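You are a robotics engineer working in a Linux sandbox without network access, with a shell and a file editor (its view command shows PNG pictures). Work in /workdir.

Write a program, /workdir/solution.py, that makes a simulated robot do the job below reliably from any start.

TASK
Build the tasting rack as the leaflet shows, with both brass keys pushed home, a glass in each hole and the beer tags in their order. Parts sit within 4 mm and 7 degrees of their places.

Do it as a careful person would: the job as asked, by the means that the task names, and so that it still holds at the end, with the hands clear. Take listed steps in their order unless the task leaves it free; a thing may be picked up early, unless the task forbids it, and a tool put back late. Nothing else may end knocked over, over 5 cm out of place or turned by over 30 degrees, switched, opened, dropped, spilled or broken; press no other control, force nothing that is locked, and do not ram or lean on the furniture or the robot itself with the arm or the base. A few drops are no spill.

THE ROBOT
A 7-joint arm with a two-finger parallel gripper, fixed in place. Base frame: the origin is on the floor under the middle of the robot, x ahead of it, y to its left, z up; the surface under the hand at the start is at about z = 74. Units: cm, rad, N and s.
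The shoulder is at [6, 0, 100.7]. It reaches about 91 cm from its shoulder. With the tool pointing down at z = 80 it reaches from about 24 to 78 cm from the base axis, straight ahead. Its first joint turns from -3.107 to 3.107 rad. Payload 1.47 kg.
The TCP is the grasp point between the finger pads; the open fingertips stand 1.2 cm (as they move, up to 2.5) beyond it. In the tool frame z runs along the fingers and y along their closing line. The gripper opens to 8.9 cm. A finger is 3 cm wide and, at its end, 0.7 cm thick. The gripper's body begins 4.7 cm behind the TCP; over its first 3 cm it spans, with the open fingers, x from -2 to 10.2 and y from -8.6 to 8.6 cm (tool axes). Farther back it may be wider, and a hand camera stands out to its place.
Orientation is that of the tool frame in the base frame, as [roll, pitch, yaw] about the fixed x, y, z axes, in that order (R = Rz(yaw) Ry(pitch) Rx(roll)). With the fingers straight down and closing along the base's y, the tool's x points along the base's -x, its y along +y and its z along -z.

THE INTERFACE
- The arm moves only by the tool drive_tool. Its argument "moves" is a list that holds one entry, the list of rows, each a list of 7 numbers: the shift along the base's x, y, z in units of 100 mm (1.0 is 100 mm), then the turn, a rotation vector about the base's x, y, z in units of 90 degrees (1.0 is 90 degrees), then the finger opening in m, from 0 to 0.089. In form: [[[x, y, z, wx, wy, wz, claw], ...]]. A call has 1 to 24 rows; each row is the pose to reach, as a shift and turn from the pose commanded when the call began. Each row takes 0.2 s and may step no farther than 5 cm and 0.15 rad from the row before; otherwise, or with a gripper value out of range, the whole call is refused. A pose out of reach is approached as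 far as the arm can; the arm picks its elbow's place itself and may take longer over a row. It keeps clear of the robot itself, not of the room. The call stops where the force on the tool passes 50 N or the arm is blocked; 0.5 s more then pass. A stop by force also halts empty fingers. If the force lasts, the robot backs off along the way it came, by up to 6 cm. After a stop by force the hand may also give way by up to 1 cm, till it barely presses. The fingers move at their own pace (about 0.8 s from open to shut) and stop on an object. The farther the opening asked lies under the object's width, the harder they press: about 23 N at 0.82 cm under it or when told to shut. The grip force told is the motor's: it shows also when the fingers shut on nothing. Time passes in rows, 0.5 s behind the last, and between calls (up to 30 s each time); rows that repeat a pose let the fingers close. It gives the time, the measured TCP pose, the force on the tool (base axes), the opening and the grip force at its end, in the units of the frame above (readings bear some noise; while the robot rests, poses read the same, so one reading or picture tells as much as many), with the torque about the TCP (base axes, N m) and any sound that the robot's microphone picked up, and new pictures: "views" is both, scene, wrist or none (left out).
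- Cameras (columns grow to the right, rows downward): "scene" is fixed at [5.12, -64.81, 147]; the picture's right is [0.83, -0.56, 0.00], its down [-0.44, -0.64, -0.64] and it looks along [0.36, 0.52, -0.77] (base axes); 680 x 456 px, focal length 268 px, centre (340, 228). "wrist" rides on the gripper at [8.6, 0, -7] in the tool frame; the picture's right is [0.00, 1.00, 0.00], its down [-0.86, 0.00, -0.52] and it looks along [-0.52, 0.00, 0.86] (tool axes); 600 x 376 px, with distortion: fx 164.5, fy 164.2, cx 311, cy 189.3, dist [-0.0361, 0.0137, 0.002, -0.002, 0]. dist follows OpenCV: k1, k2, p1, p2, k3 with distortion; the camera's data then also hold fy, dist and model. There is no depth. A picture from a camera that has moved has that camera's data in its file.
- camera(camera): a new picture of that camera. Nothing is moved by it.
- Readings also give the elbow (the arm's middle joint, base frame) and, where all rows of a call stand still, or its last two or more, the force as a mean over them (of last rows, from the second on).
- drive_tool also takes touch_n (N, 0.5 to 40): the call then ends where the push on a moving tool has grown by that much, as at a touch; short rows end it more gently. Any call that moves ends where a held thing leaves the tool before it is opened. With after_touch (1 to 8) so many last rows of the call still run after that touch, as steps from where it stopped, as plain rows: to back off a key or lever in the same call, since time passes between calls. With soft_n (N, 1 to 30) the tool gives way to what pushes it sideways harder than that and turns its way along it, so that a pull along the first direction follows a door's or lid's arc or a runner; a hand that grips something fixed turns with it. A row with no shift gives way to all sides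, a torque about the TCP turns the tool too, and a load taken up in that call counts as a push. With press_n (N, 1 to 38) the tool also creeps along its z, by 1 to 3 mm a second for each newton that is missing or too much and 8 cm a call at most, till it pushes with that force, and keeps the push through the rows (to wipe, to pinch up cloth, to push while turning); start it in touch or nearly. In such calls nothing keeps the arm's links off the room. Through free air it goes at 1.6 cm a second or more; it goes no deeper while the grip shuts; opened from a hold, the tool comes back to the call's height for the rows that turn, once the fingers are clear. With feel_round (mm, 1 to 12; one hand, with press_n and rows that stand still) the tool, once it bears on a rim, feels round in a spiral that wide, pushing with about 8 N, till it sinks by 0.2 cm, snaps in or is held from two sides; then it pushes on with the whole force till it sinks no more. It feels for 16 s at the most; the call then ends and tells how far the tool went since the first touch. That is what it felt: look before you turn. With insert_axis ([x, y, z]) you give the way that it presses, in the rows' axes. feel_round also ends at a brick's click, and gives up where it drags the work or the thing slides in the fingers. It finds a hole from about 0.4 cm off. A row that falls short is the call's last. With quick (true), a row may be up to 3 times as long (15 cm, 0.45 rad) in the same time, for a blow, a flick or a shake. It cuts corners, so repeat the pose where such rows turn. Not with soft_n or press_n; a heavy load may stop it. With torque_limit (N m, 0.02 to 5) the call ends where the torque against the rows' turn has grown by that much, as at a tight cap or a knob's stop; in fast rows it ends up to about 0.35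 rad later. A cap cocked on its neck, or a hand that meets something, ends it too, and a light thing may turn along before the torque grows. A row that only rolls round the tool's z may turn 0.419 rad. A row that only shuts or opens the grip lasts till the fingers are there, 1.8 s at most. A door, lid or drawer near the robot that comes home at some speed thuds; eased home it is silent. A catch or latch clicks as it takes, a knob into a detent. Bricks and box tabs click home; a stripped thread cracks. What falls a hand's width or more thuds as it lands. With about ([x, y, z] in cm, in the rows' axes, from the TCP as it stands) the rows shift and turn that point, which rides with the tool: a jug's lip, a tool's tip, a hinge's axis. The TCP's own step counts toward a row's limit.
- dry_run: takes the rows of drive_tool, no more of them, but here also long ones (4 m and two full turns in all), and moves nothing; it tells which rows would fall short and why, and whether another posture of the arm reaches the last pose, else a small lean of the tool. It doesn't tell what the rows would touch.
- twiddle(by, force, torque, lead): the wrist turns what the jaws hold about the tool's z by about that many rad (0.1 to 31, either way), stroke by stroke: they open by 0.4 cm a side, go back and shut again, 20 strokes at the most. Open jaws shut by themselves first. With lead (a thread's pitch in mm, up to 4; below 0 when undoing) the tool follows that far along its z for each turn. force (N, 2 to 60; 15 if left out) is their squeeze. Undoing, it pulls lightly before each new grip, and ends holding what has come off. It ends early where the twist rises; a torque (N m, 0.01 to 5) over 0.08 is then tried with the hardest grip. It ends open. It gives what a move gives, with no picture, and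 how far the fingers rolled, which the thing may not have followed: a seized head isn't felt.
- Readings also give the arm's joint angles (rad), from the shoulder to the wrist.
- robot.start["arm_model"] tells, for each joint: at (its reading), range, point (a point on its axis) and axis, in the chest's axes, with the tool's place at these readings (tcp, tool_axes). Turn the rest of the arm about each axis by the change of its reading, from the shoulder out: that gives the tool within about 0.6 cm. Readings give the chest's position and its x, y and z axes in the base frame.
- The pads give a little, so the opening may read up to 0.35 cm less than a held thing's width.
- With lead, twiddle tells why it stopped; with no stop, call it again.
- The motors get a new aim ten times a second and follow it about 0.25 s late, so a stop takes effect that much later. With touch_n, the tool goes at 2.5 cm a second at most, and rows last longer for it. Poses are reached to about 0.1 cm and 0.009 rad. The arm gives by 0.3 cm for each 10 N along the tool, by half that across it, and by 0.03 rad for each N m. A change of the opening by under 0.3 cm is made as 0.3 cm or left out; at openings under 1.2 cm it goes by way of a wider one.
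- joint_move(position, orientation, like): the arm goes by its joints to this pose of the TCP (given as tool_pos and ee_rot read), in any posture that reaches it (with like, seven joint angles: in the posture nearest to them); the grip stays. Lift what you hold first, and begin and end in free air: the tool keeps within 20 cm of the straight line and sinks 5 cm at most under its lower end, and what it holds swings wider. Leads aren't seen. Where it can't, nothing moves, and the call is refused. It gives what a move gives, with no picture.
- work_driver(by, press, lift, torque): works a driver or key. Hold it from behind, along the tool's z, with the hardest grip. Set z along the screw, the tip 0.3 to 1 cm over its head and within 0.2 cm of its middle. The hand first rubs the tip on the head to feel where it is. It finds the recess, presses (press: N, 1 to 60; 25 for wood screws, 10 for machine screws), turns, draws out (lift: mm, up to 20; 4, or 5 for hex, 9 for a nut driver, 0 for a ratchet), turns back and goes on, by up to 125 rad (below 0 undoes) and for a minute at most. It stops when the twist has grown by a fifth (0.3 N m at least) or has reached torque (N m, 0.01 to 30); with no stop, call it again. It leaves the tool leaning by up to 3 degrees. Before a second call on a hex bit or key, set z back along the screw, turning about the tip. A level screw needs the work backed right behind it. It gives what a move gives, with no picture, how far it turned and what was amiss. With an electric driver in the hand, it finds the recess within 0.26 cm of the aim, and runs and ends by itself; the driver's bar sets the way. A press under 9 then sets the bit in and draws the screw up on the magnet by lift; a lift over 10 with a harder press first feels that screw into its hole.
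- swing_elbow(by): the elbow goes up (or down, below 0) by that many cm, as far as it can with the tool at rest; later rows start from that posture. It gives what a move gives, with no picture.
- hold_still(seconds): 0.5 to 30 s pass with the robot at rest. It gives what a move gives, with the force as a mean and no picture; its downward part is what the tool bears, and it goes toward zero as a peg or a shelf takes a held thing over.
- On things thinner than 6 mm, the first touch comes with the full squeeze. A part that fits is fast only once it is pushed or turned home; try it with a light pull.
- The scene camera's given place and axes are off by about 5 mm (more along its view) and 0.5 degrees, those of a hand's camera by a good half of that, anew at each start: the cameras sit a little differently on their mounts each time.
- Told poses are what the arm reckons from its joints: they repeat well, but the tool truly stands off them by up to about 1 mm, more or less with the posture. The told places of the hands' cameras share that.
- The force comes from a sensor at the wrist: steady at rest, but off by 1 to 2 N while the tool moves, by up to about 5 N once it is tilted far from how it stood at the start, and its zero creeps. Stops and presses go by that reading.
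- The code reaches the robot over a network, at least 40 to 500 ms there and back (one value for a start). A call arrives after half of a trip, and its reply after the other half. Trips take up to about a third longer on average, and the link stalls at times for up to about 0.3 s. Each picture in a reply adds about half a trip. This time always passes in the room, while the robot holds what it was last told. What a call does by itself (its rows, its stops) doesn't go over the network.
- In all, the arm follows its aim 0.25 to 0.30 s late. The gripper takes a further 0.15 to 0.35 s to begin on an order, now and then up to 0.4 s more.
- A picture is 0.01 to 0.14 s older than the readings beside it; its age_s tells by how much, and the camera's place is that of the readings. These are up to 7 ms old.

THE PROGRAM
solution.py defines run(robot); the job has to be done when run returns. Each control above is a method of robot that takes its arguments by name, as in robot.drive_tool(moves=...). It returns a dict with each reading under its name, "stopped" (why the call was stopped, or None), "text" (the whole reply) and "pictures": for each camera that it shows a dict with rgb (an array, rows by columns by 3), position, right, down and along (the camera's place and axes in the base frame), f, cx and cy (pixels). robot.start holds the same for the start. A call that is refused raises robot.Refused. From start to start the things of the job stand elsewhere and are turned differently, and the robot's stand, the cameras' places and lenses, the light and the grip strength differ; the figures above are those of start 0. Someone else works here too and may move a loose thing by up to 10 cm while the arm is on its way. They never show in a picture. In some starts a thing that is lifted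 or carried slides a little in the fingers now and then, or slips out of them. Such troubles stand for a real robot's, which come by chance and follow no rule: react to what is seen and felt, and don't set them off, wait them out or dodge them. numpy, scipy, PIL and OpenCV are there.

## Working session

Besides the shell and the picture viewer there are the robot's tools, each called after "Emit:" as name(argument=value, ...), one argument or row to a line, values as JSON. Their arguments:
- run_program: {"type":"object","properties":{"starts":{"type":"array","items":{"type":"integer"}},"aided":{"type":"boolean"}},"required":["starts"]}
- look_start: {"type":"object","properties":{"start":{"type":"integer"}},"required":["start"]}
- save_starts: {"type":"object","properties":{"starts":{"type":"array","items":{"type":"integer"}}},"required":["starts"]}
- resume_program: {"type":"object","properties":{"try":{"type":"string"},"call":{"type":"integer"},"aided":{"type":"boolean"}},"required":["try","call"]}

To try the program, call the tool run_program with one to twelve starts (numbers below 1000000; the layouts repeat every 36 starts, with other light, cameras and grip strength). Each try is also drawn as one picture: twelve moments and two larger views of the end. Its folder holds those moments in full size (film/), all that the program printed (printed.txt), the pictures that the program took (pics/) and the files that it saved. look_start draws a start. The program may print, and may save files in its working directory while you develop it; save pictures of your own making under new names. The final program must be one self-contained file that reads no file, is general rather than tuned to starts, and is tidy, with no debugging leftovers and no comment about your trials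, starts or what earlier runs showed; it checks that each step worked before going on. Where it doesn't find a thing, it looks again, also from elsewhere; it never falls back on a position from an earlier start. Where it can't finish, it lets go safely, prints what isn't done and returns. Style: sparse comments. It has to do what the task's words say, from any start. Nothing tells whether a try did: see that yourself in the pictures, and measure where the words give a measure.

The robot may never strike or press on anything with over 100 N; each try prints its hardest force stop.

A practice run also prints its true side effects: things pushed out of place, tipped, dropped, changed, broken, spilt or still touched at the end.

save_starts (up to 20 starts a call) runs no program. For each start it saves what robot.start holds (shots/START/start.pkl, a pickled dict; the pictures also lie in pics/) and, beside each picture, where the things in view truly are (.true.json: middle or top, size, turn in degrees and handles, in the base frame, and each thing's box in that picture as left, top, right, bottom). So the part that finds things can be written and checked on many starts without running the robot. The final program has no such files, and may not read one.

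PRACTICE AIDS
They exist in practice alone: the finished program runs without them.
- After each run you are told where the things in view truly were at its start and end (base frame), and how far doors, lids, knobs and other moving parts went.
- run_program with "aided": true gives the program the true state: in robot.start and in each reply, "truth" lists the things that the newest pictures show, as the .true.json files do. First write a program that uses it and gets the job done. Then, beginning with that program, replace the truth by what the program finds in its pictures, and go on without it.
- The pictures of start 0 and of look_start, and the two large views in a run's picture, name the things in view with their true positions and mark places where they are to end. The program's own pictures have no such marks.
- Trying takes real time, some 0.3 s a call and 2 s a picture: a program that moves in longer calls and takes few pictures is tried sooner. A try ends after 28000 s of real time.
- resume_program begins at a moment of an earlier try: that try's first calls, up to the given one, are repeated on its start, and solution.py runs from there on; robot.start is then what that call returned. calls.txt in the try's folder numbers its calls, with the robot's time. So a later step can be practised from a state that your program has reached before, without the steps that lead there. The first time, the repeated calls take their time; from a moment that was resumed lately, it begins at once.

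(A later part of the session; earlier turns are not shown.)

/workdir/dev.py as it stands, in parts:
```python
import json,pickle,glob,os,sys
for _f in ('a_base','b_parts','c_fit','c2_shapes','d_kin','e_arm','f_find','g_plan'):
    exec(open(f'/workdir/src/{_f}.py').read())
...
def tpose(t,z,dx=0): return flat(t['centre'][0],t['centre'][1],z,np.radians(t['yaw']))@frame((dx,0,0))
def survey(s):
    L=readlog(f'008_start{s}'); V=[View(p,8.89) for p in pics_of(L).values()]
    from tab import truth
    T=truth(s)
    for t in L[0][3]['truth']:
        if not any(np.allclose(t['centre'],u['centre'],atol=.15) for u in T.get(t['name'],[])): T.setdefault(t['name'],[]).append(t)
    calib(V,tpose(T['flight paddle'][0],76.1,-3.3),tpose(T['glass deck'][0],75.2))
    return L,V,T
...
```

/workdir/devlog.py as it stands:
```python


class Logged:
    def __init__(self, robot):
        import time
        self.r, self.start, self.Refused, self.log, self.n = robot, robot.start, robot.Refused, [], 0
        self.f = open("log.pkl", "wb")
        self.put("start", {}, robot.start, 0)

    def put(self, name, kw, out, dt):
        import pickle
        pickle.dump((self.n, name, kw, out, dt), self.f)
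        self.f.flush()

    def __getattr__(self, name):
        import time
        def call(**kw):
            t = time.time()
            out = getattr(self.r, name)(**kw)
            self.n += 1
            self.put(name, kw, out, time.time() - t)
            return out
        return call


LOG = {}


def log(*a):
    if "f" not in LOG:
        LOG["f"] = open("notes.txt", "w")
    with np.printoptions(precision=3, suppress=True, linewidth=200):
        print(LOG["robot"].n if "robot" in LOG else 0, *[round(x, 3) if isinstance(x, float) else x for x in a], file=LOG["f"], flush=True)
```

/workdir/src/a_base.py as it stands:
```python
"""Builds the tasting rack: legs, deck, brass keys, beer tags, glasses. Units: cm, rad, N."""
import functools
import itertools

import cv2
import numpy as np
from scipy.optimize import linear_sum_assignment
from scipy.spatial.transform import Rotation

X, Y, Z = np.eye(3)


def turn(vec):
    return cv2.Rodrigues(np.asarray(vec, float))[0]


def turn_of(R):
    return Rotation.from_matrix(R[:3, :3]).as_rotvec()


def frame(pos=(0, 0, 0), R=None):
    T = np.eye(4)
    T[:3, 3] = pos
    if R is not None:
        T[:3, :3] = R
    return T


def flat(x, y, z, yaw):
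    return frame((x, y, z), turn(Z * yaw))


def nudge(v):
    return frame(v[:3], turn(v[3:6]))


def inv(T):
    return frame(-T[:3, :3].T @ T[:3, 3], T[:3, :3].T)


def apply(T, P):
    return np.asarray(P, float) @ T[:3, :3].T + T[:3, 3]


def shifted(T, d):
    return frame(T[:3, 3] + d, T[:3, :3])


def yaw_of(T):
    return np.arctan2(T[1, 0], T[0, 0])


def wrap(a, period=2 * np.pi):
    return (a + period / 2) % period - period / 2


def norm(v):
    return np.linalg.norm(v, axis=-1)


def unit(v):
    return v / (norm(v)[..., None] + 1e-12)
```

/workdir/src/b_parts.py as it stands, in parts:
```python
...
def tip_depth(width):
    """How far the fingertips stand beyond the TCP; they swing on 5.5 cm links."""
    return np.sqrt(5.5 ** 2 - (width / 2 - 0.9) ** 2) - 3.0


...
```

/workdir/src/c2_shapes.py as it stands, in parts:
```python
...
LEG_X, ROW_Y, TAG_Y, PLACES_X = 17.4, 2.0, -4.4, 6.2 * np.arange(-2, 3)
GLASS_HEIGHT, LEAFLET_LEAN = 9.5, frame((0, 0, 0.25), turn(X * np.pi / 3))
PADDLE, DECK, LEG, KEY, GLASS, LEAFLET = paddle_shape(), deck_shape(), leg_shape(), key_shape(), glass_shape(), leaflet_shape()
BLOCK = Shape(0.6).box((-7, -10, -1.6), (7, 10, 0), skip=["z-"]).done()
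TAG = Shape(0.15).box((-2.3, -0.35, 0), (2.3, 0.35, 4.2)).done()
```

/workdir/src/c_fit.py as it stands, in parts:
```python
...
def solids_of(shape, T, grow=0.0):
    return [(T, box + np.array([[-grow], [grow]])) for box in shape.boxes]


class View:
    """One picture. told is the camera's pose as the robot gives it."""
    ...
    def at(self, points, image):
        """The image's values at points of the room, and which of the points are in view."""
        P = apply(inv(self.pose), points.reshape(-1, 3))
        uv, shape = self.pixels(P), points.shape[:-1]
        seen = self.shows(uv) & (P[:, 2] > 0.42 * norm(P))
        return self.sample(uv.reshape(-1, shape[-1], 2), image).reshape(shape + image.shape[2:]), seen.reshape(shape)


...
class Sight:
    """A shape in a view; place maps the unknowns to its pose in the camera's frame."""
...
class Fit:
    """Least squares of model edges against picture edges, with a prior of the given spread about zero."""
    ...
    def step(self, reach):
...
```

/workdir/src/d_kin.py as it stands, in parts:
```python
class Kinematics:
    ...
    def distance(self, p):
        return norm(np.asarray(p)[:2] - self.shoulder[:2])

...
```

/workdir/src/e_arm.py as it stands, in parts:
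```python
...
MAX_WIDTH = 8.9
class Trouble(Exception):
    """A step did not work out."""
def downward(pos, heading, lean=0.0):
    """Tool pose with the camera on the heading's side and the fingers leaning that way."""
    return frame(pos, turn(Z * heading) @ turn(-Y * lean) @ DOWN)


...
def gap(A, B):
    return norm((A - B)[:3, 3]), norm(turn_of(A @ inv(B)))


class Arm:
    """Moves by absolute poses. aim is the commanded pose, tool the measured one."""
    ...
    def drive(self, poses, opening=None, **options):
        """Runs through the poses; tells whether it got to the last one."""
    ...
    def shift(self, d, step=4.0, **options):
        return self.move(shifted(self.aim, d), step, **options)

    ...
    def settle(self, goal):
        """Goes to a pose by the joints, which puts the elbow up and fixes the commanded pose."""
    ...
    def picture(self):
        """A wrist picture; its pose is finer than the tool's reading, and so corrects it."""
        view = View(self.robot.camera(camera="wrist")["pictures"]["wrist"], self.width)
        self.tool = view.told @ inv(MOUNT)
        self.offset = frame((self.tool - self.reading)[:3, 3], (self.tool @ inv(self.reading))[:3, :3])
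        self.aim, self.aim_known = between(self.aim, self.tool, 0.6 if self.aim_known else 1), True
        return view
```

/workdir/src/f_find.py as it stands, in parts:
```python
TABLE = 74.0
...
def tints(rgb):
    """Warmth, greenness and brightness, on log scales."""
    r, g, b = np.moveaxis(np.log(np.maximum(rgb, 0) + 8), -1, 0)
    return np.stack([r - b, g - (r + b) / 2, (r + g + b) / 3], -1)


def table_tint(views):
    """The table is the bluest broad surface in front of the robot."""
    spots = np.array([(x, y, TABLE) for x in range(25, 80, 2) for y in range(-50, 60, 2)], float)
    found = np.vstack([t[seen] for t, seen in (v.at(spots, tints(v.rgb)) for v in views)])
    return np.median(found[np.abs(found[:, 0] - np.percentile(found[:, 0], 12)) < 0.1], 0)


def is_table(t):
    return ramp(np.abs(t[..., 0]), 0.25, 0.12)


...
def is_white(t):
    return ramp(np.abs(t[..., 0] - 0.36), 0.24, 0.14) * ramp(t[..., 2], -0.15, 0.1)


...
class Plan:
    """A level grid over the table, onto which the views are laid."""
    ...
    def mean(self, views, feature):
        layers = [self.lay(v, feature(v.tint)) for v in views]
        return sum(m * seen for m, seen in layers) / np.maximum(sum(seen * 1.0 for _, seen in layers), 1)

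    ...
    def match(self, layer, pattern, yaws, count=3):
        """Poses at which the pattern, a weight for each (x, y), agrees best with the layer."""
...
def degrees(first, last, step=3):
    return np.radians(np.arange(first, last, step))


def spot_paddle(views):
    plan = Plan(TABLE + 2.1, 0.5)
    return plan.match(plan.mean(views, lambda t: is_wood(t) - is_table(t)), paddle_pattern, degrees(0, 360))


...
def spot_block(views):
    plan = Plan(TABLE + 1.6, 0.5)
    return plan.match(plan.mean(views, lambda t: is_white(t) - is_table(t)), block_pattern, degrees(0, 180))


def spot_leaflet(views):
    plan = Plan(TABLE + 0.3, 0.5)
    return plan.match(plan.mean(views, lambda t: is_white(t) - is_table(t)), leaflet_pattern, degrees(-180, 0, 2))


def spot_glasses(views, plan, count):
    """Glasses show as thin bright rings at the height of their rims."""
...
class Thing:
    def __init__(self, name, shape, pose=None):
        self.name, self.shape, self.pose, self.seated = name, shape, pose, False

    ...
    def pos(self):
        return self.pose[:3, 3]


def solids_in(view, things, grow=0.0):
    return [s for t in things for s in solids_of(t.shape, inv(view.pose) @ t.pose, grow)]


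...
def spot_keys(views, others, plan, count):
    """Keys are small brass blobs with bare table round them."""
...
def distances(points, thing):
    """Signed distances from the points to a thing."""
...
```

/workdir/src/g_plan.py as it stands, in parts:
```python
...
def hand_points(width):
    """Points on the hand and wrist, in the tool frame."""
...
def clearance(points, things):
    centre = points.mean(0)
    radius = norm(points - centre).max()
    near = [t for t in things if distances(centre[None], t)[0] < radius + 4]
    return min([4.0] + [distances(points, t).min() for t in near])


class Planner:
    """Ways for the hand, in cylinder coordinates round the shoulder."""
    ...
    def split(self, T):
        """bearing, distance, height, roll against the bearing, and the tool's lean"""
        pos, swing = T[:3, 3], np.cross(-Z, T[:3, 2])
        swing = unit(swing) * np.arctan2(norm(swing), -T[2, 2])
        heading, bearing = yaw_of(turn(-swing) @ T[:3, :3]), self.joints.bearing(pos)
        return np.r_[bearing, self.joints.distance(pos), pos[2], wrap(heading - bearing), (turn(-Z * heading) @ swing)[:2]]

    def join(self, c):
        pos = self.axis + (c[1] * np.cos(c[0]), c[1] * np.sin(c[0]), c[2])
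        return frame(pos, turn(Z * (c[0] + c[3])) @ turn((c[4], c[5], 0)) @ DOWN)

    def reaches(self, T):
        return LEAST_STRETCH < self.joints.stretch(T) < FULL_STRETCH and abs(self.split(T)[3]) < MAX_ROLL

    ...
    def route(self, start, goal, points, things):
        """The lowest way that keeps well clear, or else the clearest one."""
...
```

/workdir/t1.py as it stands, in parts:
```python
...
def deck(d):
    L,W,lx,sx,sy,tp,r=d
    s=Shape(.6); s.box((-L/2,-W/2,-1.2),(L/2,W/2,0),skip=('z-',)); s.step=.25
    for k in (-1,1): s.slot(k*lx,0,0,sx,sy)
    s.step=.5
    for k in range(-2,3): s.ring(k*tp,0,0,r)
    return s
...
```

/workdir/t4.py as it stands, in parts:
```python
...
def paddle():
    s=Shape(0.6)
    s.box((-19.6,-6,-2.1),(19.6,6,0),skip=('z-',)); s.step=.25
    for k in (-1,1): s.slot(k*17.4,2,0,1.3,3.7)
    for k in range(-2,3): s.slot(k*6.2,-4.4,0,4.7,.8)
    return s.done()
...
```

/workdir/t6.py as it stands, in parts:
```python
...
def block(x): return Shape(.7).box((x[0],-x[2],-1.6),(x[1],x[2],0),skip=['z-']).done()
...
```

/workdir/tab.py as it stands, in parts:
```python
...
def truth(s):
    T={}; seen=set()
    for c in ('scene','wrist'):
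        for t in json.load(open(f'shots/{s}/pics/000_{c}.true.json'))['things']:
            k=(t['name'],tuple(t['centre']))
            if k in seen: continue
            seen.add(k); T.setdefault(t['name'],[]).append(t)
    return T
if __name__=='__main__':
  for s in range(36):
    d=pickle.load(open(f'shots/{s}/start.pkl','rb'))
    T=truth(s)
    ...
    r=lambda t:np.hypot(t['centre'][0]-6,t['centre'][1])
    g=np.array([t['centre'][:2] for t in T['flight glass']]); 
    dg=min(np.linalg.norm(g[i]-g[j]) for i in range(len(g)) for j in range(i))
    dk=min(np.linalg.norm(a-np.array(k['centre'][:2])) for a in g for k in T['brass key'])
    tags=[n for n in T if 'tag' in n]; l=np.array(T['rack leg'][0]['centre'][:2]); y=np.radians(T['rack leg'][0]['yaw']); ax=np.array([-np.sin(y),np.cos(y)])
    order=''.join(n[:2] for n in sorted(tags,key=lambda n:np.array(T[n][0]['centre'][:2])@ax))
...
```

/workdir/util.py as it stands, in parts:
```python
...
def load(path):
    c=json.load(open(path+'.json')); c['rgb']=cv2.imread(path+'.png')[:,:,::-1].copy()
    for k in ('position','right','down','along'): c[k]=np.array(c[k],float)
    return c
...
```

View /workdir/v/a.png

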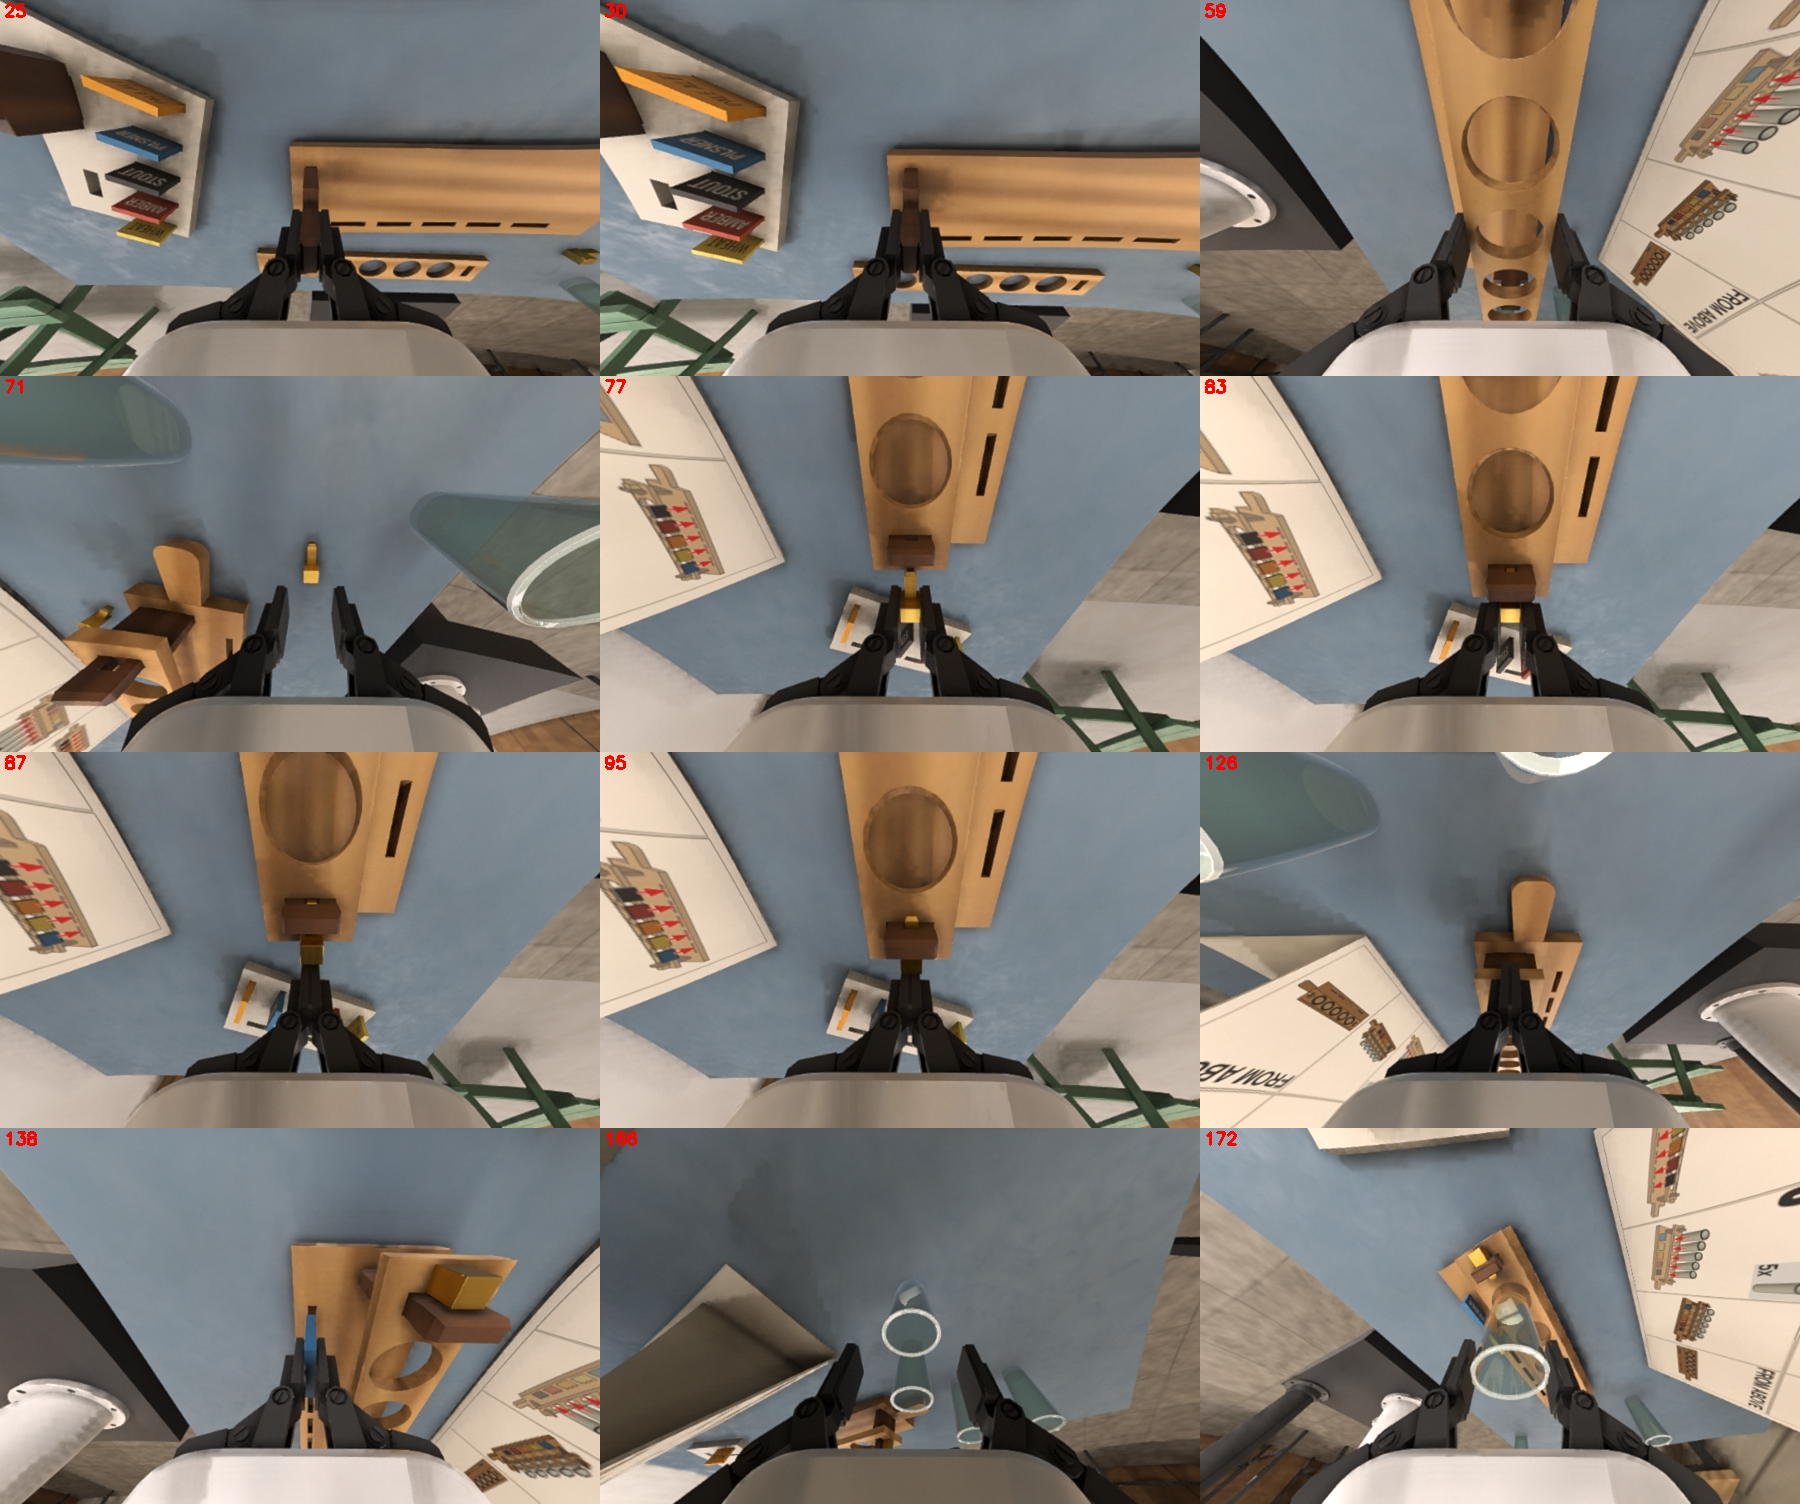

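```bash
cd /workdir
cat > build.sh <<'EOF'
#!/bin/bash
cd /workdir
SRC="src/a_base.py src/b_parts.py src/c_fit.py src/c2_shapes.py src/d_kin.py src/e_arm.py src/f_find.py src/g_plan.py src/h_table.py src/i_build.py"
if [ "$1" = final ]; then cat $SRC | grep -v -E '^\s*log\(' > solution.py
else cat $SRC devlog.py $1 > solution.py; fi
python3 -c "import solution" && wc -l solution.py
EOF
chmod +x build.sh
cat >> devlog.py <<'EOF'


_run = run


def run(robot):
    robot = Logged(robot); LOG["robot"] = robot
    _run(robot)
EOF
cat > src/h_table.py <<'EOF'


TAG_TINTS = {"pilsner": (-0.48, 0.07), "wheat": (0.88, 0.21), "pale ale": (1.28, 0.19), "amber": (1.06, -0.25),
             "stout": (0.33, -0.02)}
WIDELY, NEARLY = (1, 1, 1e-3, 1e-4, 1e-4, 0.08), (0.3, 0.3, 0.03, 1e-4, 1e-4, 0.02)
HALF_TURN = flat(0, 0, 0, np.pi)


class Table:
    """What is where, as far as the pictures have shown."""

    def __init__(self):
        self.paddle, self.deck, self.block = Thing("paddle", PADDLE), Thing("deck", DECK), Thing("block", BLOCK)
        self.leaflet = Thing("leaflet", LEAFLET)
        self.legs, self.keys = [Thing("leg", LEG) for _ in range(2)], [Thing("key", KEY) for _ in range(2)]
        self.tags = [Thing(beer + " tag", TAG) for beer in TAG_TINTS]
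        self.glasses = [Thing("glass", GLASS) for _ in range(5)]
        self.parts = self.legs + [self.deck] + self.keys + self.tags + self.glasses
        self.all = [self.paddle, self.block, self.leaflet] + self.parts
        self.held = self.bare = None

    def others(self, *things):
        return [t for t in self.all if t.pose is not None and t is not self.held and t not in things]

    def opaque(self, *things):
        return [t for t in self.others(*things) if t.shape is not GLASS]

    def group(self, thing):
        """The thing and all that stands in it."""
        return [thing] + [t for t in self.others() if t.base is thing]

    def fit(self, things, views, spread=WIDELY, reaches=(5, 3, 2, 1.5, 1.5), extra=()):
        """Fits things that move as one; gives the fit and that move. spread is in the base's axes."""
        centre = frame(things[0].pos)

        def move(x):
            return centre @ nudge(x) @ inv(centre)

        sights = [Sight(v, t.shape, lambda x, back=inv(v.pose), pose=t.pose: back @ move(x) @ pose,
                        solids_in(v, self.opaque(t), 0.02) + list(extra)) for v in views for t in things]
        fit = Fit(sights, spread, reaches)
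        log("fit", things[0].name, fit.x, fit.share, fit.matches)
        return fit, move(fit.x)

    def track(self, thing, views, by=None, share=0.6, least=25, **options):
        """Updates a thing's pose, and that of all in it, if the pictures bear it out."""
        fit, move = self.fit(by or [thing], views, **options)
        if fit.share < share or fit.matches < least:
            return False
        self.relocate(thing, move @ thing.pose)
        return True

    def relocate(self, thing, pose):
        if thing.pose is not None:
            for part in self.group(thing)[1:]:
                part.pose = pose @ inv(thing.pose) @ part.pose
        thing.pose = pose

    def choose(self, thing, views, poses):
        """Takes the pose at which the edges of the thing and of all in it match best."""
        found = []
        for pose in poses:
            self.relocate(thing, pose)
            fit, move = self.fit([t for t in self.group(thing) if t.shape is not GLASS], views, reaches=(7, 5, 3, 2, 1.5, 1.5))
            found.append((fit.share * (fit.matches > 40), move @ pose))
            if found[-1][0] > 0.85:
                break
        share, pose = max(found, key=lambda c: c[0], default=(0, None))
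        if pose is not None:
            self.relocate(thing, pose)
        return share > 0.55

    def sort_block(self, views):
        """Tells by the tags' colours which way round the block stands and which tag is which."""
        def tint(pose, point):
            values = [v.at(apply(pose, [point]), v.tint) for v in views]
            return np.median([t[0] for t, seen in values if seen[0]] or [(9, 9, 9)], 0)[:2]

        found = []
        for pose in (self.block.pose, self.block.pose @ HALF_TURN):
            seen = np.array([tint(pose, (3.05, 4.2 * k, 3.0)) for k in range(-2, 3)])
            cost = norm((np.array(list(TAG_TINTS.values()))[:, None] - seen) * (1, 2))
            order = linear_sum_assignment(cost)[1]
            found.append((cost[range(5), order].sum(), pose, order))
        cost, pose, order = min(found, key=lambda c: c[0])
        log("tags", order, [c[0] for c in found])
        if cost < 1.5:
            self.block.pose = pose
            homes = [(-4, -5, 0), (-4, 5, 0)] + [(3.05, 4.2 * (k - 2), -1.1) for k in order]
            for part, home in zip(self.legs + self.tags, homes):
                part.pose, part.base = pose @ frame(home), self.block
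        return cost < 1.5

    def find_block(self, views):
        poses = [pose for _, pose in spot_block(views)]
        if self.tags[0].pose is None:
            return self.choose(self.block, views, poses) and self.sort_block(views)
        return self.choose(self.block, views, [self.block.pose] + [p @ S for p in poses for S in (np.eye(4), HALF_TURN)])

    def find_loose(self, views):
        """Finds the glasses and keys that are not in the rack yet; tells whether all were found."""
        glasses, keys = ([t for t in things if t.base is None and t is not self.held] for things in (self.glasses, self.keys))
        rims = spot_glasses(views, Plan(TABLE + GLASS_HEIGHT, 0.2), 8)
        rims = [(score, p) for score, p in rims if distances(p[None, :3, 3], self.paddle)[0] > 1]
        brass = spot_keys(views, self.opaque(*keys), Plan(TABLE + 0.9, 0.33), 2) if keys else []
        log("loose", np.array([c[0] for c in rims]), np.array([c[0] for c in brass]))
        for things, found in ((glasses, rims), (keys, brass)):
            poses = [pose for score, pose in found if score > 0.45]
            for thing, pose in zip(things, poses + [None] * len(things)):
                thing.pose = pose
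        return all(t.pose is not None for t in glasses + keys)

    def free_spots(self, near, *ignored):
        """Spots on bare table with room for the hand, the nearest first."""
        plan, bare = self.bare
        spots = plan.points[cv2.erode(bare, np.ones((11, 11), np.uint8)) > 0]
        room = np.min([np.minimum(distances(spots + Z, t), distances(spots + 9 * Z, t)) for t in self.others(*ignored)], 0)
        out = norm(spots[:, :2])
        order = np.argsort(0.1 * norm(spots - near) - np.minimum(room, 13) + np.maximum(0, np.abs(out - 52) - 12))
        chosen = []
        for spot in spots[order][:600]:
            if all(norm(spot - other) > 5 for other in chosen):
                chosen.append(spot)
        return chosen[:6]
EOF
sed -i 's/self.name, self.shape, self.pose, self.seated = name, shape, pose, False/self.name, self.shape, self.pose, self.base = name, shape, pose, None/' src/f_find.py
cat > src/i_build.py <<'EOF'


class Hold:
    """A way to grip a part: its width, where and how deep the pads bite, and how low the tips may go."""

    def __init__(self, width, heading, bite, depth, floor, turns, corner=0.0):
        self.width, self.heading, self.bite, self.depth, self.floor, self.corner = width, heading, bite, depth, floor, corner
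        self.turns = [flat(0, 0, 0, 2 * np.pi * k / turns) for k in range(turns)]
        self.open, self.loose = width + 2.0, width + 1.2

    def tool(self, lean):
        """The tool's pose in the part's frame."""
        back = (self.corner * np.clip(lean / 0.5, -1, 1), 0, self.depth - tip_depth(self.width))
        T = downward(self.bite, self.heading, lean) @ frame(back)
        return shifted(T, Z * max(0, self.floor - apply(T, hand_points(self.width))[:, 2].min()))


HOLDS = {LEG: [Hold(1.2, np.pi / 2, (0, 0, 6.0), 1.6, 4.2, 2)],
         TAG: [Hold(0.7, 0, (0, 0, 3.2), 1.3, 1.7, 2)],
         DECK: [Hold(6.0, 0, (0, 0, -0.45), 0.5, -0.95, 2)],
         KEY: [Hold(1.4, heading, (1.05, 0, 1.25), 0.9, 0.35, 1, 0.7) for heading in (0, np.pi)],
         GLASS: [Hold(5.2, 0, (0, 0, GLASS_HEIGHT), 2.0, 0, 24)]}
KEY_CROSS_HOLDS = [Hold(1.4, heading, (1.05, 0, 1.5), 0.6, 0.95, 1, 0.9) for heading in (np.pi / 2, -np.pi / 2)]
LEANS = [0] + [s * a for a in (0.15, 0.3, 0.45, 0.6, 0.72, 0.85) for s in (1, -1)]
ENTRY = {LEG: 1.05, TAG: 1.1, DECK: 3.75, GLASS: 5.0}
HOVER, KEY_HANDOVER = 4.5, 1.05
Grip = collections.namedtuple("Grip", "merit thing hold tool pick_turn put_turn")


class Hand:
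    """Looks, travels, picks up and lets go."""

    def __init__(self, robot):
        self.arm, self.table = Arm(robot), Table()
        self.planner = Planner(self.arm.joints)
        self.mount, self.tint, self.in_hand, self.grip = np.eye(4), None, None, None

    def look(self):
        view = self.arm.picture()
        view.pose = view.told @ self.mount
        if self.tint is None:
            self.tint = table_tint([view])
        view.tint = tints(view.rgb) - self.tint
        return view

    def lookout(self, bearing, distance, height, lean, roll=0.0):
        return self.planner.join(np.array([bearing, distance, height, roll, 0, -lean]))

    def travel(self, goal, opening=None):
        points = hand_points(round(max(self.arm.width, opening or 0), 1))
        if self.table.held:
            points = np.vstack([points, apply(self.in_hand, self.table.held.shape.skin)])
        poses = self.planner.route(self.arm.aim, goal, points, self.table.others())
        if poses is None:
            raise Trouble("there is no free way for the hand")
        arrived = self.arm.drive(poses + [goal], opening)
        log("travel", len(poses), self.planner.split(goal), self.arm.stopped)
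        self.check_hold()
        if not arrived:
            raise Trouble("the arm was stopped on its way")

    def check_hold(self):
        thing = self.table.held
        if thing and self.arm.width < 0.5 * self.grip.hold.width:
            self.table.held = None
            raise Trouble(f"the {thing.name} slipped out of the fingers")

    def merit(self, T, opening, things):
        """How good a pose is for gripping or letting go; -inf where it won't do."""
        above = T @ frame(-Z * HOVER)
        if not all(self.planner.reaches(P) for P in (T, above, shifted(T, Z * 2))):
            return -np.inf
        room = min(clearance(apply(P, hand_points(opening)), things) for P in (T, above))
        stretch = self.arm.joints.stretch(T)
        if room < 0.15:
            return -np.inf
        return min(room, 1.5) - 0.1 * abs(self.planner.split(T)[3]) - 0.4 * max(0, stretch - 63, 18 - stretch)

    def plan_grip(self, thing, goals, holds=None, extra=()):
        """The best grip that serves both for picking the part and for setting it down at one of the goals."""
        things, best = self.table.others(thing) + list(extra), None
        for lean, hold in itertools.product(LEANS, holds or HOLDS[thing.shape]):
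            if best and best.merit > 3 - 3 * abs(lean):
                break
            G = hold.tool(lean)
            pick = max(((self.merit(thing.pose @ S @ G, hold.open, things), S) for S in hold.turns), key=lambda c: c[0])
            if pick[0] == -np.inf:
                continue
            put = max(((self.merit(goal @ S @ G, hold.loose, things), inv(goals[0]) @ goal @ S)
                       for goal in goals for S in hold.turns), key=lambda c: c[0])
            merit = pick[0] + put[0] - 3 * abs(lean)
            if merit > (best.merit if best else -np.inf):
                best = Grip(merit, thing, hold, G, pick[1], put[1])
        return best

    def sight(self, thing, view):
        """Finds a loose part exactly, from just above it."""
        table = self.table
        if thing.shape is GLASS:
            rims = spot_glasses([view], Plan(thing.pos[2] + GLASS_HEIGHT, 0.08, thing.pos - 6, thing.pos + 6), 1)
            log("rim", [(c[0], c[1][:3, 3] - thing.pos) for c in rims])
            if not rims or rims[0][0] < 0.5 or norm(rims[0][1][:3, 3] - thing.pos) > 1:
                return False
            thing.pose = frame(rims[0][1][:3, 3], thing.pose[:3, :3])
            return True
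        if thing.base is table.block:
            return (table.track(table.block, [view], table.group(table.block), spread=NEARLY) and
                    table.track(thing, [view], least=10, spread=(.07, .07, .01, 1e-4, 1e-4, .01), reaches=(2, 1.5, 1.5)))
        return table.track(thing, [view], least=15, spread=(.3, .3, 1e-3, 1e-4, 1e-4, .1))

    def pick(self, grip):
        arm, thing, self.grip = self.arm, grip.thing, grip
        log("pick", thing.name, thing.pos, grip.merit, self.planner.split(thing.pose @ grip.pick_turn @ grip.tool))
        thing.pose = thing.pose @ grip.pick_turn
        self.travel(thing.pose @ grip.tool @ frame(-Z * HOVER), grip.hold.open)
        if not self.sight(thing, self.look()):
            raise Trouble(f"the {thing.name} is no longer where it was")
        T = thing.pose @ grip.tool
        arm.move(T @ frame(-Z * (HOVER - 0.5)))
        if not arm.move(T, step=0.5, touch_n=6):
            raise Trouble(f"the fingers met something above the {thing.name}")
        arm.grip(0)
        log("grip", arm.width, arm.force)
        if abs(arm.width - grip.hold.width) > 0.35:
            arm.grip(grip.hold.open)
            raise Trouble(f"the {thing.name} was not gripped properly")
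        self.in_hand, self.table.held = inv(grip.tool), thing
        arm.shift(Z * 2, step=0.5)
        log("lift", arm.width, arm.force, arm.stopped)
        self.check_hold()

    def inspect(self, view):
        """Measures how the part really sits in the fingers."""
        thing = self.table.held
        if thing.shape is GLASS:
            return
        held = inv(view.pose) @ self.arm.tool
        fit = Fit([Sight(view, thing.shape, lambda x: held @ nudge(x) @ self.in_hand, masked=thing.shape is DECK)],
                  (0.1, 0.05, 0.05, 0.005, 0.01, 0.005), (3, 2, 1.5, 1.5))
        log("inhand", thing.name, fit.x, fit.share, fit.matches)
        self.in_hand = nudge(fit.x) @ self.in_hand

    def release(self):
        arm, thing = self.arm, self.table.held
        thing.pose, thing.base, self.table.held = arm.tool @ self.in_hand, None, None
        arm.grip(self.grip.hold.loose)
        return thing

    def back_off(self):
        self.arm.move(self.arm.aim @ frame(-Z * HOVER), step=1.5)

    def set_down(self, pose):
        """Stands the held part on the table."""
        T = pose @ inv(self.in_hand)
        self.travel(shifted(T, Z * 2))
        self.arm.move(shifted(T, -Z * 0.6), step=0.2, touch_n=3)
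        self.release().pose = pose
        self.back_off()


class Builder(Hand):
    """The steps of the leaflet."""

    def survey(self):
        """Finds everything that is still needed, looking from more places while something is missing."""
        table, joints, first = self.table, self.arm.joints, self.table.bare is None
        views = []
        if table.paddle.pose is None:
            for bearing in (np.clip(joints.bearing(self.arm.tool[:3, 3]), -0.3, 0.3), 0.7, -0.7):
                self.arm.settle(self.lookout(bearing, 42, 108, 0.5))
                views.append(self.look())
                if table.choose(table.paddle, views, [p for _, p in spot_paddle(views)]):
                    break
        if table.paddle.pose is None:
            raise Trouble("the paddle was not found")
        bearing, missing = joints.bearing(table.paddle.pos), []
        for tour in (((-0.5, 54, 0.45), (-0.8, 42, 0.1), (0, 38, 0.3), (0.6, 48, 0.35)),
                     ((0.9, 40, 0.1), (0.2, 58, 0.4), (-0.3, 36, 0), (-0.9, 58, 0.3), (-1.3, 42, 0.2))):
            for turned, out, lean in tour:
                self.travel(self.lookout(bearing + turned, out, 106, lean), MAX_WIDTH)
                views.append(self.look())
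            missing = self.find_all(views, first)
            if not missing:
                plan = Plan(TABLE, 1.0)
                table.bare = plan, (plan.mean(views, is_table) > 0.6).astype(np.uint8)
                return
        raise Trouble("not found: " + ", ".join(missing))

    def find_all(self, views, first):
        table = self.table

        def find(thing, spot):
            known = [] if thing.pose is None else [thing.pose]
            return thing.base or table.choose(thing, views, known) or table.choose(thing, views, [p for _, p in spot(views)])

        spots = ((table.paddle, spot_paddle), (table.deck, spot_deck), (table.leaflet, spot_leaflet))
        missing = [thing.name for thing, spot in spots if not find(thing, spot)]
        if missing:
            return missing
        if first:
            self.calibrate(views)
        return ["block"] * (not table.find_block(views)) + ["a glass or key"] * (not table.find_loose(views))

    def calibrate(self, views):
        """Finds how the camera really sits on the hand, together with the paddle's and the deck's places."""
        flats, joints, close = (self.table.paddle, self.table.deck), self.arm.joints, []
        for roll in (-1.9, 0, 1.9):
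            self.travel(self.lookout(joints.bearing(flats[0].pos), joints.distance(flats[0].pos) - 6, 91, 0, roll))
            close.append(self.look())

        def pose(x, k):
            return flats[k].pose @ flat(x[7 + 3 * k], x[8 + 3 * k], x[6], x[9 + 3 * k])

        fit = Fit([Sight(v, flats[k].shape, lambda x, v=v, k=k: inv(v.told @ nudge(x)) @ pose(x, k))
                   for v in views + close for k in (0, 1)],
                  [0.3] * 3 + [0.008] * 3 + [0.05] + [1, 1, 0.1] * 2, (6, 4, 3, 2, 1.5, 1.5))
        log("calibrate", fit.x, fit.share)
        self.mount = nudge(fit.x)
        for k, thing in enumerate(flats):
            thing.pose = pose(fit.x, k)
        for view in views:
            view.pose = view.told @ self.mount

    def follow_rack(self, view, shape):
        """Updates the rack's pose by the pieces that matter for a part of this shape."""
        table = self.table
        by = [table.paddle] + [t for t in table.legs + [table.deck] * (shape is not TAG) if t.base is table.paddle]
        extra = solids_of(table.held.shape, inv(view.pose) @ self.arm.tool @ self.in_hand, 0.1) if table.held else []
        if not table.track(table.paddle, [view], by, 0.5, spread=NEARLY, extra=extra):
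            raise Trouble("the rack is not where it was")

    def insert(self, place):
        """Lowers the held part into its place, which is given in the paddle's frame."""
        arm, table, shape = self.arm, self.table, self.table.held.shape
        entry = ENTRY[shape]

        def seat():
            return table.paddle.pose @ place @ inv(self.in_hand)

        aside = -6.5 * table.paddle.pose[:3, 1] * np.sign(table.paddle.pose[:3, 1] @ table.paddle.pos) * (shape is DECK)
        self.travel(shifted(seat(), Z * (entry + 1.5) + aside))
        view = self.look()
        self.inspect(view)
        self.follow_rack(view, shape)
        T = seat()
        arm.move(shifted(T, Z * (entry + 0.6)), step=2, wait=1)
        arm.move(shifted(T, -Z * 0.4), step=0.25, touch_n=4)
        log("left", (arm.tool - T)[:3, 3], arm.force, arm.stopped and arm.stopped[:30])
        self.check_hold()
        if (arm.tool - T)[2, 3] > entry - 0.4:
            arm.drive([arm.aim] * 4, press_n=8, feel_round=3)
            log("feel", (arm.tool - T)[:3, 3], arm.force, arm.reply["text"][-200:])
            arm.move(shifted(arm.aim, -Z * ((arm.tool - T)[2, 3] + 0.4)), step=0.25, touch_n=4)
        if (arm.tool - T)[2, 3] > 0.25:
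            arm.shift(Z * (entry + 1), step=0.5)
            raise Trouble(f"the {table.held.name} does not go in")
        thing = self.release()
        self.back_off()
        self.confirm(thing, place)

    def confirm(self, thing, place):
        """Checks by a picture that a part sits in its place."""
        table, view = self.table, self.look()
        thing.pose, thing.base = table.paddle.pose @ place, table.paddle
        self.follow_rack(view, thing.shape)
        wanted = thing.pose
        if thing.shape is GLASS:
            seen = self.sight(thing, view)
        else:
            seen = table.track(thing, [view], least=10, share=0.5, spread=(.1, .1, .05, .01, .01, .01), reaches=(3, 2, 1.5))
        log("confirm", thing.name, seen, gap(thing.pose, wanted))
        if not seen or gap(thing.pose, wanted)[0] > 0.35:
            thing.base = None
            raise Trouble(f"the {thing.name} does not sit in its place")

    def insert_key(self, place):
        """Slides the key part way in along the deck, lets go, and pushes it home with shut fingers."""
        arm, table = self.arm, self.table

        def key_at_gap(out, up=0.0):
            return table.paddle.pose @ place @ frame((out, 0, up)) @ inv(self.in_hand)

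        self.travel(key_at_gap(2.6, 1.5))
        view = self.look()
        self.inspect(view)
        self.follow_rack(view, KEY)
        arm.move(key_at_gap(2.5, 0.5))
        arm.move(key_at_gap(2.5, -0.3), step=0.08, touch_n=2)
        up = np.clip((arm.tool - key_at_gap(2.5))[2, 3], -0.15, 0.15) + 0.06
        log("deck felt", up, arm.stopped and arm.stopped[:30])
        self.check_hold()
        went = arm.move(key_at_gap(KEY_HANDOVER, up), step=0.1, touch_n=4)
        log("slide", went, (inv(table.paddle.pose @ place) @ arm.tool @ self.in_hand)[:3, 3])
        if not went and (inv(table.paddle.pose @ place) @ arm.tool @ self.in_hand)[0, 3] > 1.4:
            arm.move(key_at_gap(2.6, up + 0.2), step=0.5)
            arm.shift(Z * 1.5)
            raise Trouble("the key does not go in")
        key = self.release()
        self.push_home(key, place)

    def push_home(self, key, place):
        arm, home = self.arm, self.table.paddle.pose @ place
        out = home[:3, 0]
        hold = min(HOLDS[KEY], key=lambda h: gap(home @ h.tool(0), arm.aim)[1])
        pusher = shifted(home @ hold.tool(0), out * 2.1)
        arm.shift(out * 3, step=1)
        arm.move(shifted(pusher, out * 1.7), opening=0, wait=3)
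        arm.move(shifted(pusher, -out * 0.45), step=0.1, touch_n=3)
        short = (arm.tool - pusher)[:3, 3] @ out
        log("home", short, arm.force, arm.stopped and arm.stopped[:30])
        arm.shift(out * 1.0, opening=3.0)
        self.back_off()
        self.confirm(key, place)

    def fetch(self, key):
        """Brings a key to where it can be gripped by the sides of its head."""
        for spot in self.table.free_spots(key.pos, key):
            goals = [flat(*spot, yaw) for yaw in degrees(0, 360, 30)]
            grip = self.plan_grip(key, goals, HOLDS[KEY] + KEY_CROSS_HOLDS)
            if grip:
                self.pick(grip)
                return self.set_down(goals[0] @ grip.put_turn)
        raise Trouble("a key cannot be reached")

    def ready_keys(self):
        """Fetches the keys that the hand could not take once the legs and the deck stand."""
        table = self.table
        rack = [Thing("", shape, table.paddle.pose @ place) for shape, place in
                [(DECK, DECK_PLACE)] + [(LEG, place) for place in LEG_PLACES]]
        for key in table.keys:
            if not all(self.plan_grip(key, [table.paddle.pose @ place @ frame(X * KEY_HANDOVER)], extra=rack) for place in KEY_PLACES):
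                self.fetch(key)

    def fill(self, place, things):
        """Puts one of the things into the place."""
        table, shape = self.table, things[0].shape
        goal = table.paddle.pose @ place @ frame(X * KEY_HANDOVER * (shape is KEY))
        loose = sorted((t for t in things if t.base is not table.paddle), key=lambda t: -self.arm.joints.distance(t.pos))
        grip = next(filter(None, (self.plan_grip(t, [goal]) for t in loose)), None)
        if grip is None and shape is KEY:
            self.fetch(loose[0])
            grip = self.plan_grip(loose[0], [goal])
        if grip is None:
            raise Trouble(f"the {loose[0].name} cannot be gripped")
        self.pick(grip)
        (self.insert_key if shape is KEY else self.insert)(place @ grip.put_turn)

    def recover(self):
        if self.table.held:
            raise Trouble("still holding")
        self.back_off()
        self.survey()

    def persist(self, step, *arguments):
        for _ in range(2):
            try:
                return step(*arguments)
            except Trouble as trouble:
                log("TROUBLE", trouble, self.arm.stopped)
                self.recover()
        step(*arguments)

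    def build(self):
        table = self.table
        self.survey()
        self.persist(self.ready_keys)
        steps = [(place, table.legs) for place in LEG_PLACES] + [(DECK_PLACE, [table.deck])]
        steps += [(place, table.keys) for place in KEY_PLACES]
        steps += [(frame((x, TAG_Y, -1.1)), [tag]) for x, tag in zip(PLACES_X, table.tags)]
        steps += [(frame((x, ROW_Y, 0)), table.glasses) for x in PLACES_X]
        for place, things in steps:
            self.persist(self.fill, place, things)
        self.travel(self.lookout(self.arm.joints.bearing(table.paddle.pos), self.arm.joints.distance(table.paddle.pos) - 8, 102, 0.3))
        self.look()


LEG_PLACES, DECK_PLACE = [frame((x, ROW_Y, 0)) for x in (-LEG_X, LEG_X)], frame((0, ROW_Y, 5))
KEY_PLACES = [flat(-17.65, ROW_Y, 5, np.pi), flat(17.65, ROW_Y, 5, 0)]


def run(robot):
    builder = Builder(robot)
    try:
        builder.build()
    except (Trouble, robot.Refused) as trouble:
        log("GAVE UP", trouble)
        print("Not done:", trouble)
EOF
sed -i 's/^import functools/import collections\nimport functools/' src/a_base.py
python3 - <<'EOF'
s=open('/workdir/src/f_find.py').read()
s=s.replace('''    return plan.match(plan.mean(views, lambda t: is_white(t) - is_table(t)), leaflet_pattern, degrees(-180, 0, 2))''','''    found = plan.match(plan.mean(views, lambda t: is_white(t) - is_table(t)), leaflet_pattern, degrees(-180, 0, 2))
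    return [(score, pose @ LEAFLET_LEAN) for score, pose in found]''')
open('/workdir/src/f_find.py','w').write(s)
EOF
sed -i "s/'f_find','g_plan'/'f_find','g_plan','h_table','i_build'/" dev.py; echo "def log(*a): pass" >> dev.py
./build.sh
cat > t12.py <<'EOF'
exec(open('dev.py').read())
from tab import truth
import time
class R: pass
def world(s):
    r=R(); r.start=pickle.load(open(f'shots/{s}/start.pkl','rb')); b=Builder(r); t=b.table; T=truth(s)
    if not all(k in T for k in ('flight paddle','glass deck','rack leg')): return None
    t.paddle.pose=tpose(T['flight paddle'][0],76.1,-3.3); t.deck.pose=tpose(T['glass deck'][0],75.2)
    lg=T['rack leg']; B=tpose(dict(centre=np.mean([x['centre'] for x in lg],0),yaw=lg[0]['yaw']),75.6,4); t.block.pose=B
    for p,h in zip(t.legs+t.tags,[(-4,-5,0),(-4,5,0)]+[(3.05,4.2*(k-2),-1.1) for k in (3,0,4,1,2)]): p.pose,p.base=B@frame(h),t.block
    for p,k in zip(t.keys,T['brass key']): p.pose=tpose(k,74)
    for p,k in zip(t.glasses,T['flight glass']): p.pose=tpose(k,74)
    V=[View(r.start['pictures']['scene'])]; V[0].tint=tints(V[0].rgb)-table_tint(V)
    t.leaflet.pose=spot_leaflet(V)[0][1]
    plan=Plan(TABLE,1.); t.bare=plan,(plan.mean(V,is_table)>.6).astype(np.uint8)
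    return b
def dry(b):
    t=b.table; out=[]; b.arm.aim=b.lookout(0,45,100,0)
    def go(T,w):
        pts=hand_points(w)
        if t.held: pts=np.vstack([pts,apply(b.in_hand,t.held.shape.skin)])
        if b.planner.route(b.arm.aim,T,pts,t.others()) is None: out.append('NOWAY')
        b.arm.aim=T
    def pick(g):
        g.thing.pose=g.thing.pose@g.pick_turn; T=g.thing.pose@g.tool; go(T@frame(-Z*HOVER),g.hold.open); b.arm.aim=shifted(T,2*Z); t.held=g.thing; b.in_hand=inv(g.tool); b.grip=g
        l=norm(b.planner.split(T)[4:])
        if l>.01 or g.merit<1: out.append('%s l%.2f m%.1f'%(g.thing.name[:4],l,g.merit))
    def put(pose,e):
        T=pose@b.grip.tool; go(shifted(T,Z*e),b.grip.hold.width); t.held.pose=pose; t.held=None; b.arm.aim=T@frame(-Z*HOVER)
    def ins(place):
        th=t.held; put(t.paddle.pose@place@frame(X*2.6*(th.shape is KEY)),ENTRY.get(th.shape,0)+1.5); th.pose=t.paddle.pose@place; th.base=t.paddle
    b.pick=pick; b.insert=b.insert_key=ins; b.set_down=lambda p:(out.append('fetch'),put(p,2)); b.survey=lambda:None; b.persist=lambda f,*a:f(*a); b.travel=lambda *a:None; b.look=lambda:None
    try: b.build()
    except Trouble as e: out.append('TROUBLE '+str(e))
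    return out
if __name__=='__main__':
  for s in map(int,sys.argv[1:]):
    b=world(s); t0=time.time()
    if b is None or any(x.pose is None for x in b.table.all): print(s,'incomplete'); continue
    L=inv(b.table.paddle.pose)@b.table.leaflet.pose
    print(s,'leaf %.0f,%.0f'%tuple(L[:2,3]),dry(b),'%.0fs'%(time.time()-t0),flush=True)
EOF
(python3 t12.py $(seq 0 17) > v/o1 2>&1 &); python3 t12.py $(seq 18 35) > v/o2 2>&1; sleep 20; cat v/o1 v/o2
```

```text
1338 solution.py
Still running in the background as job /tmp/bash_jobs.1000/8bad72ab24a1 (pid 2420).
```

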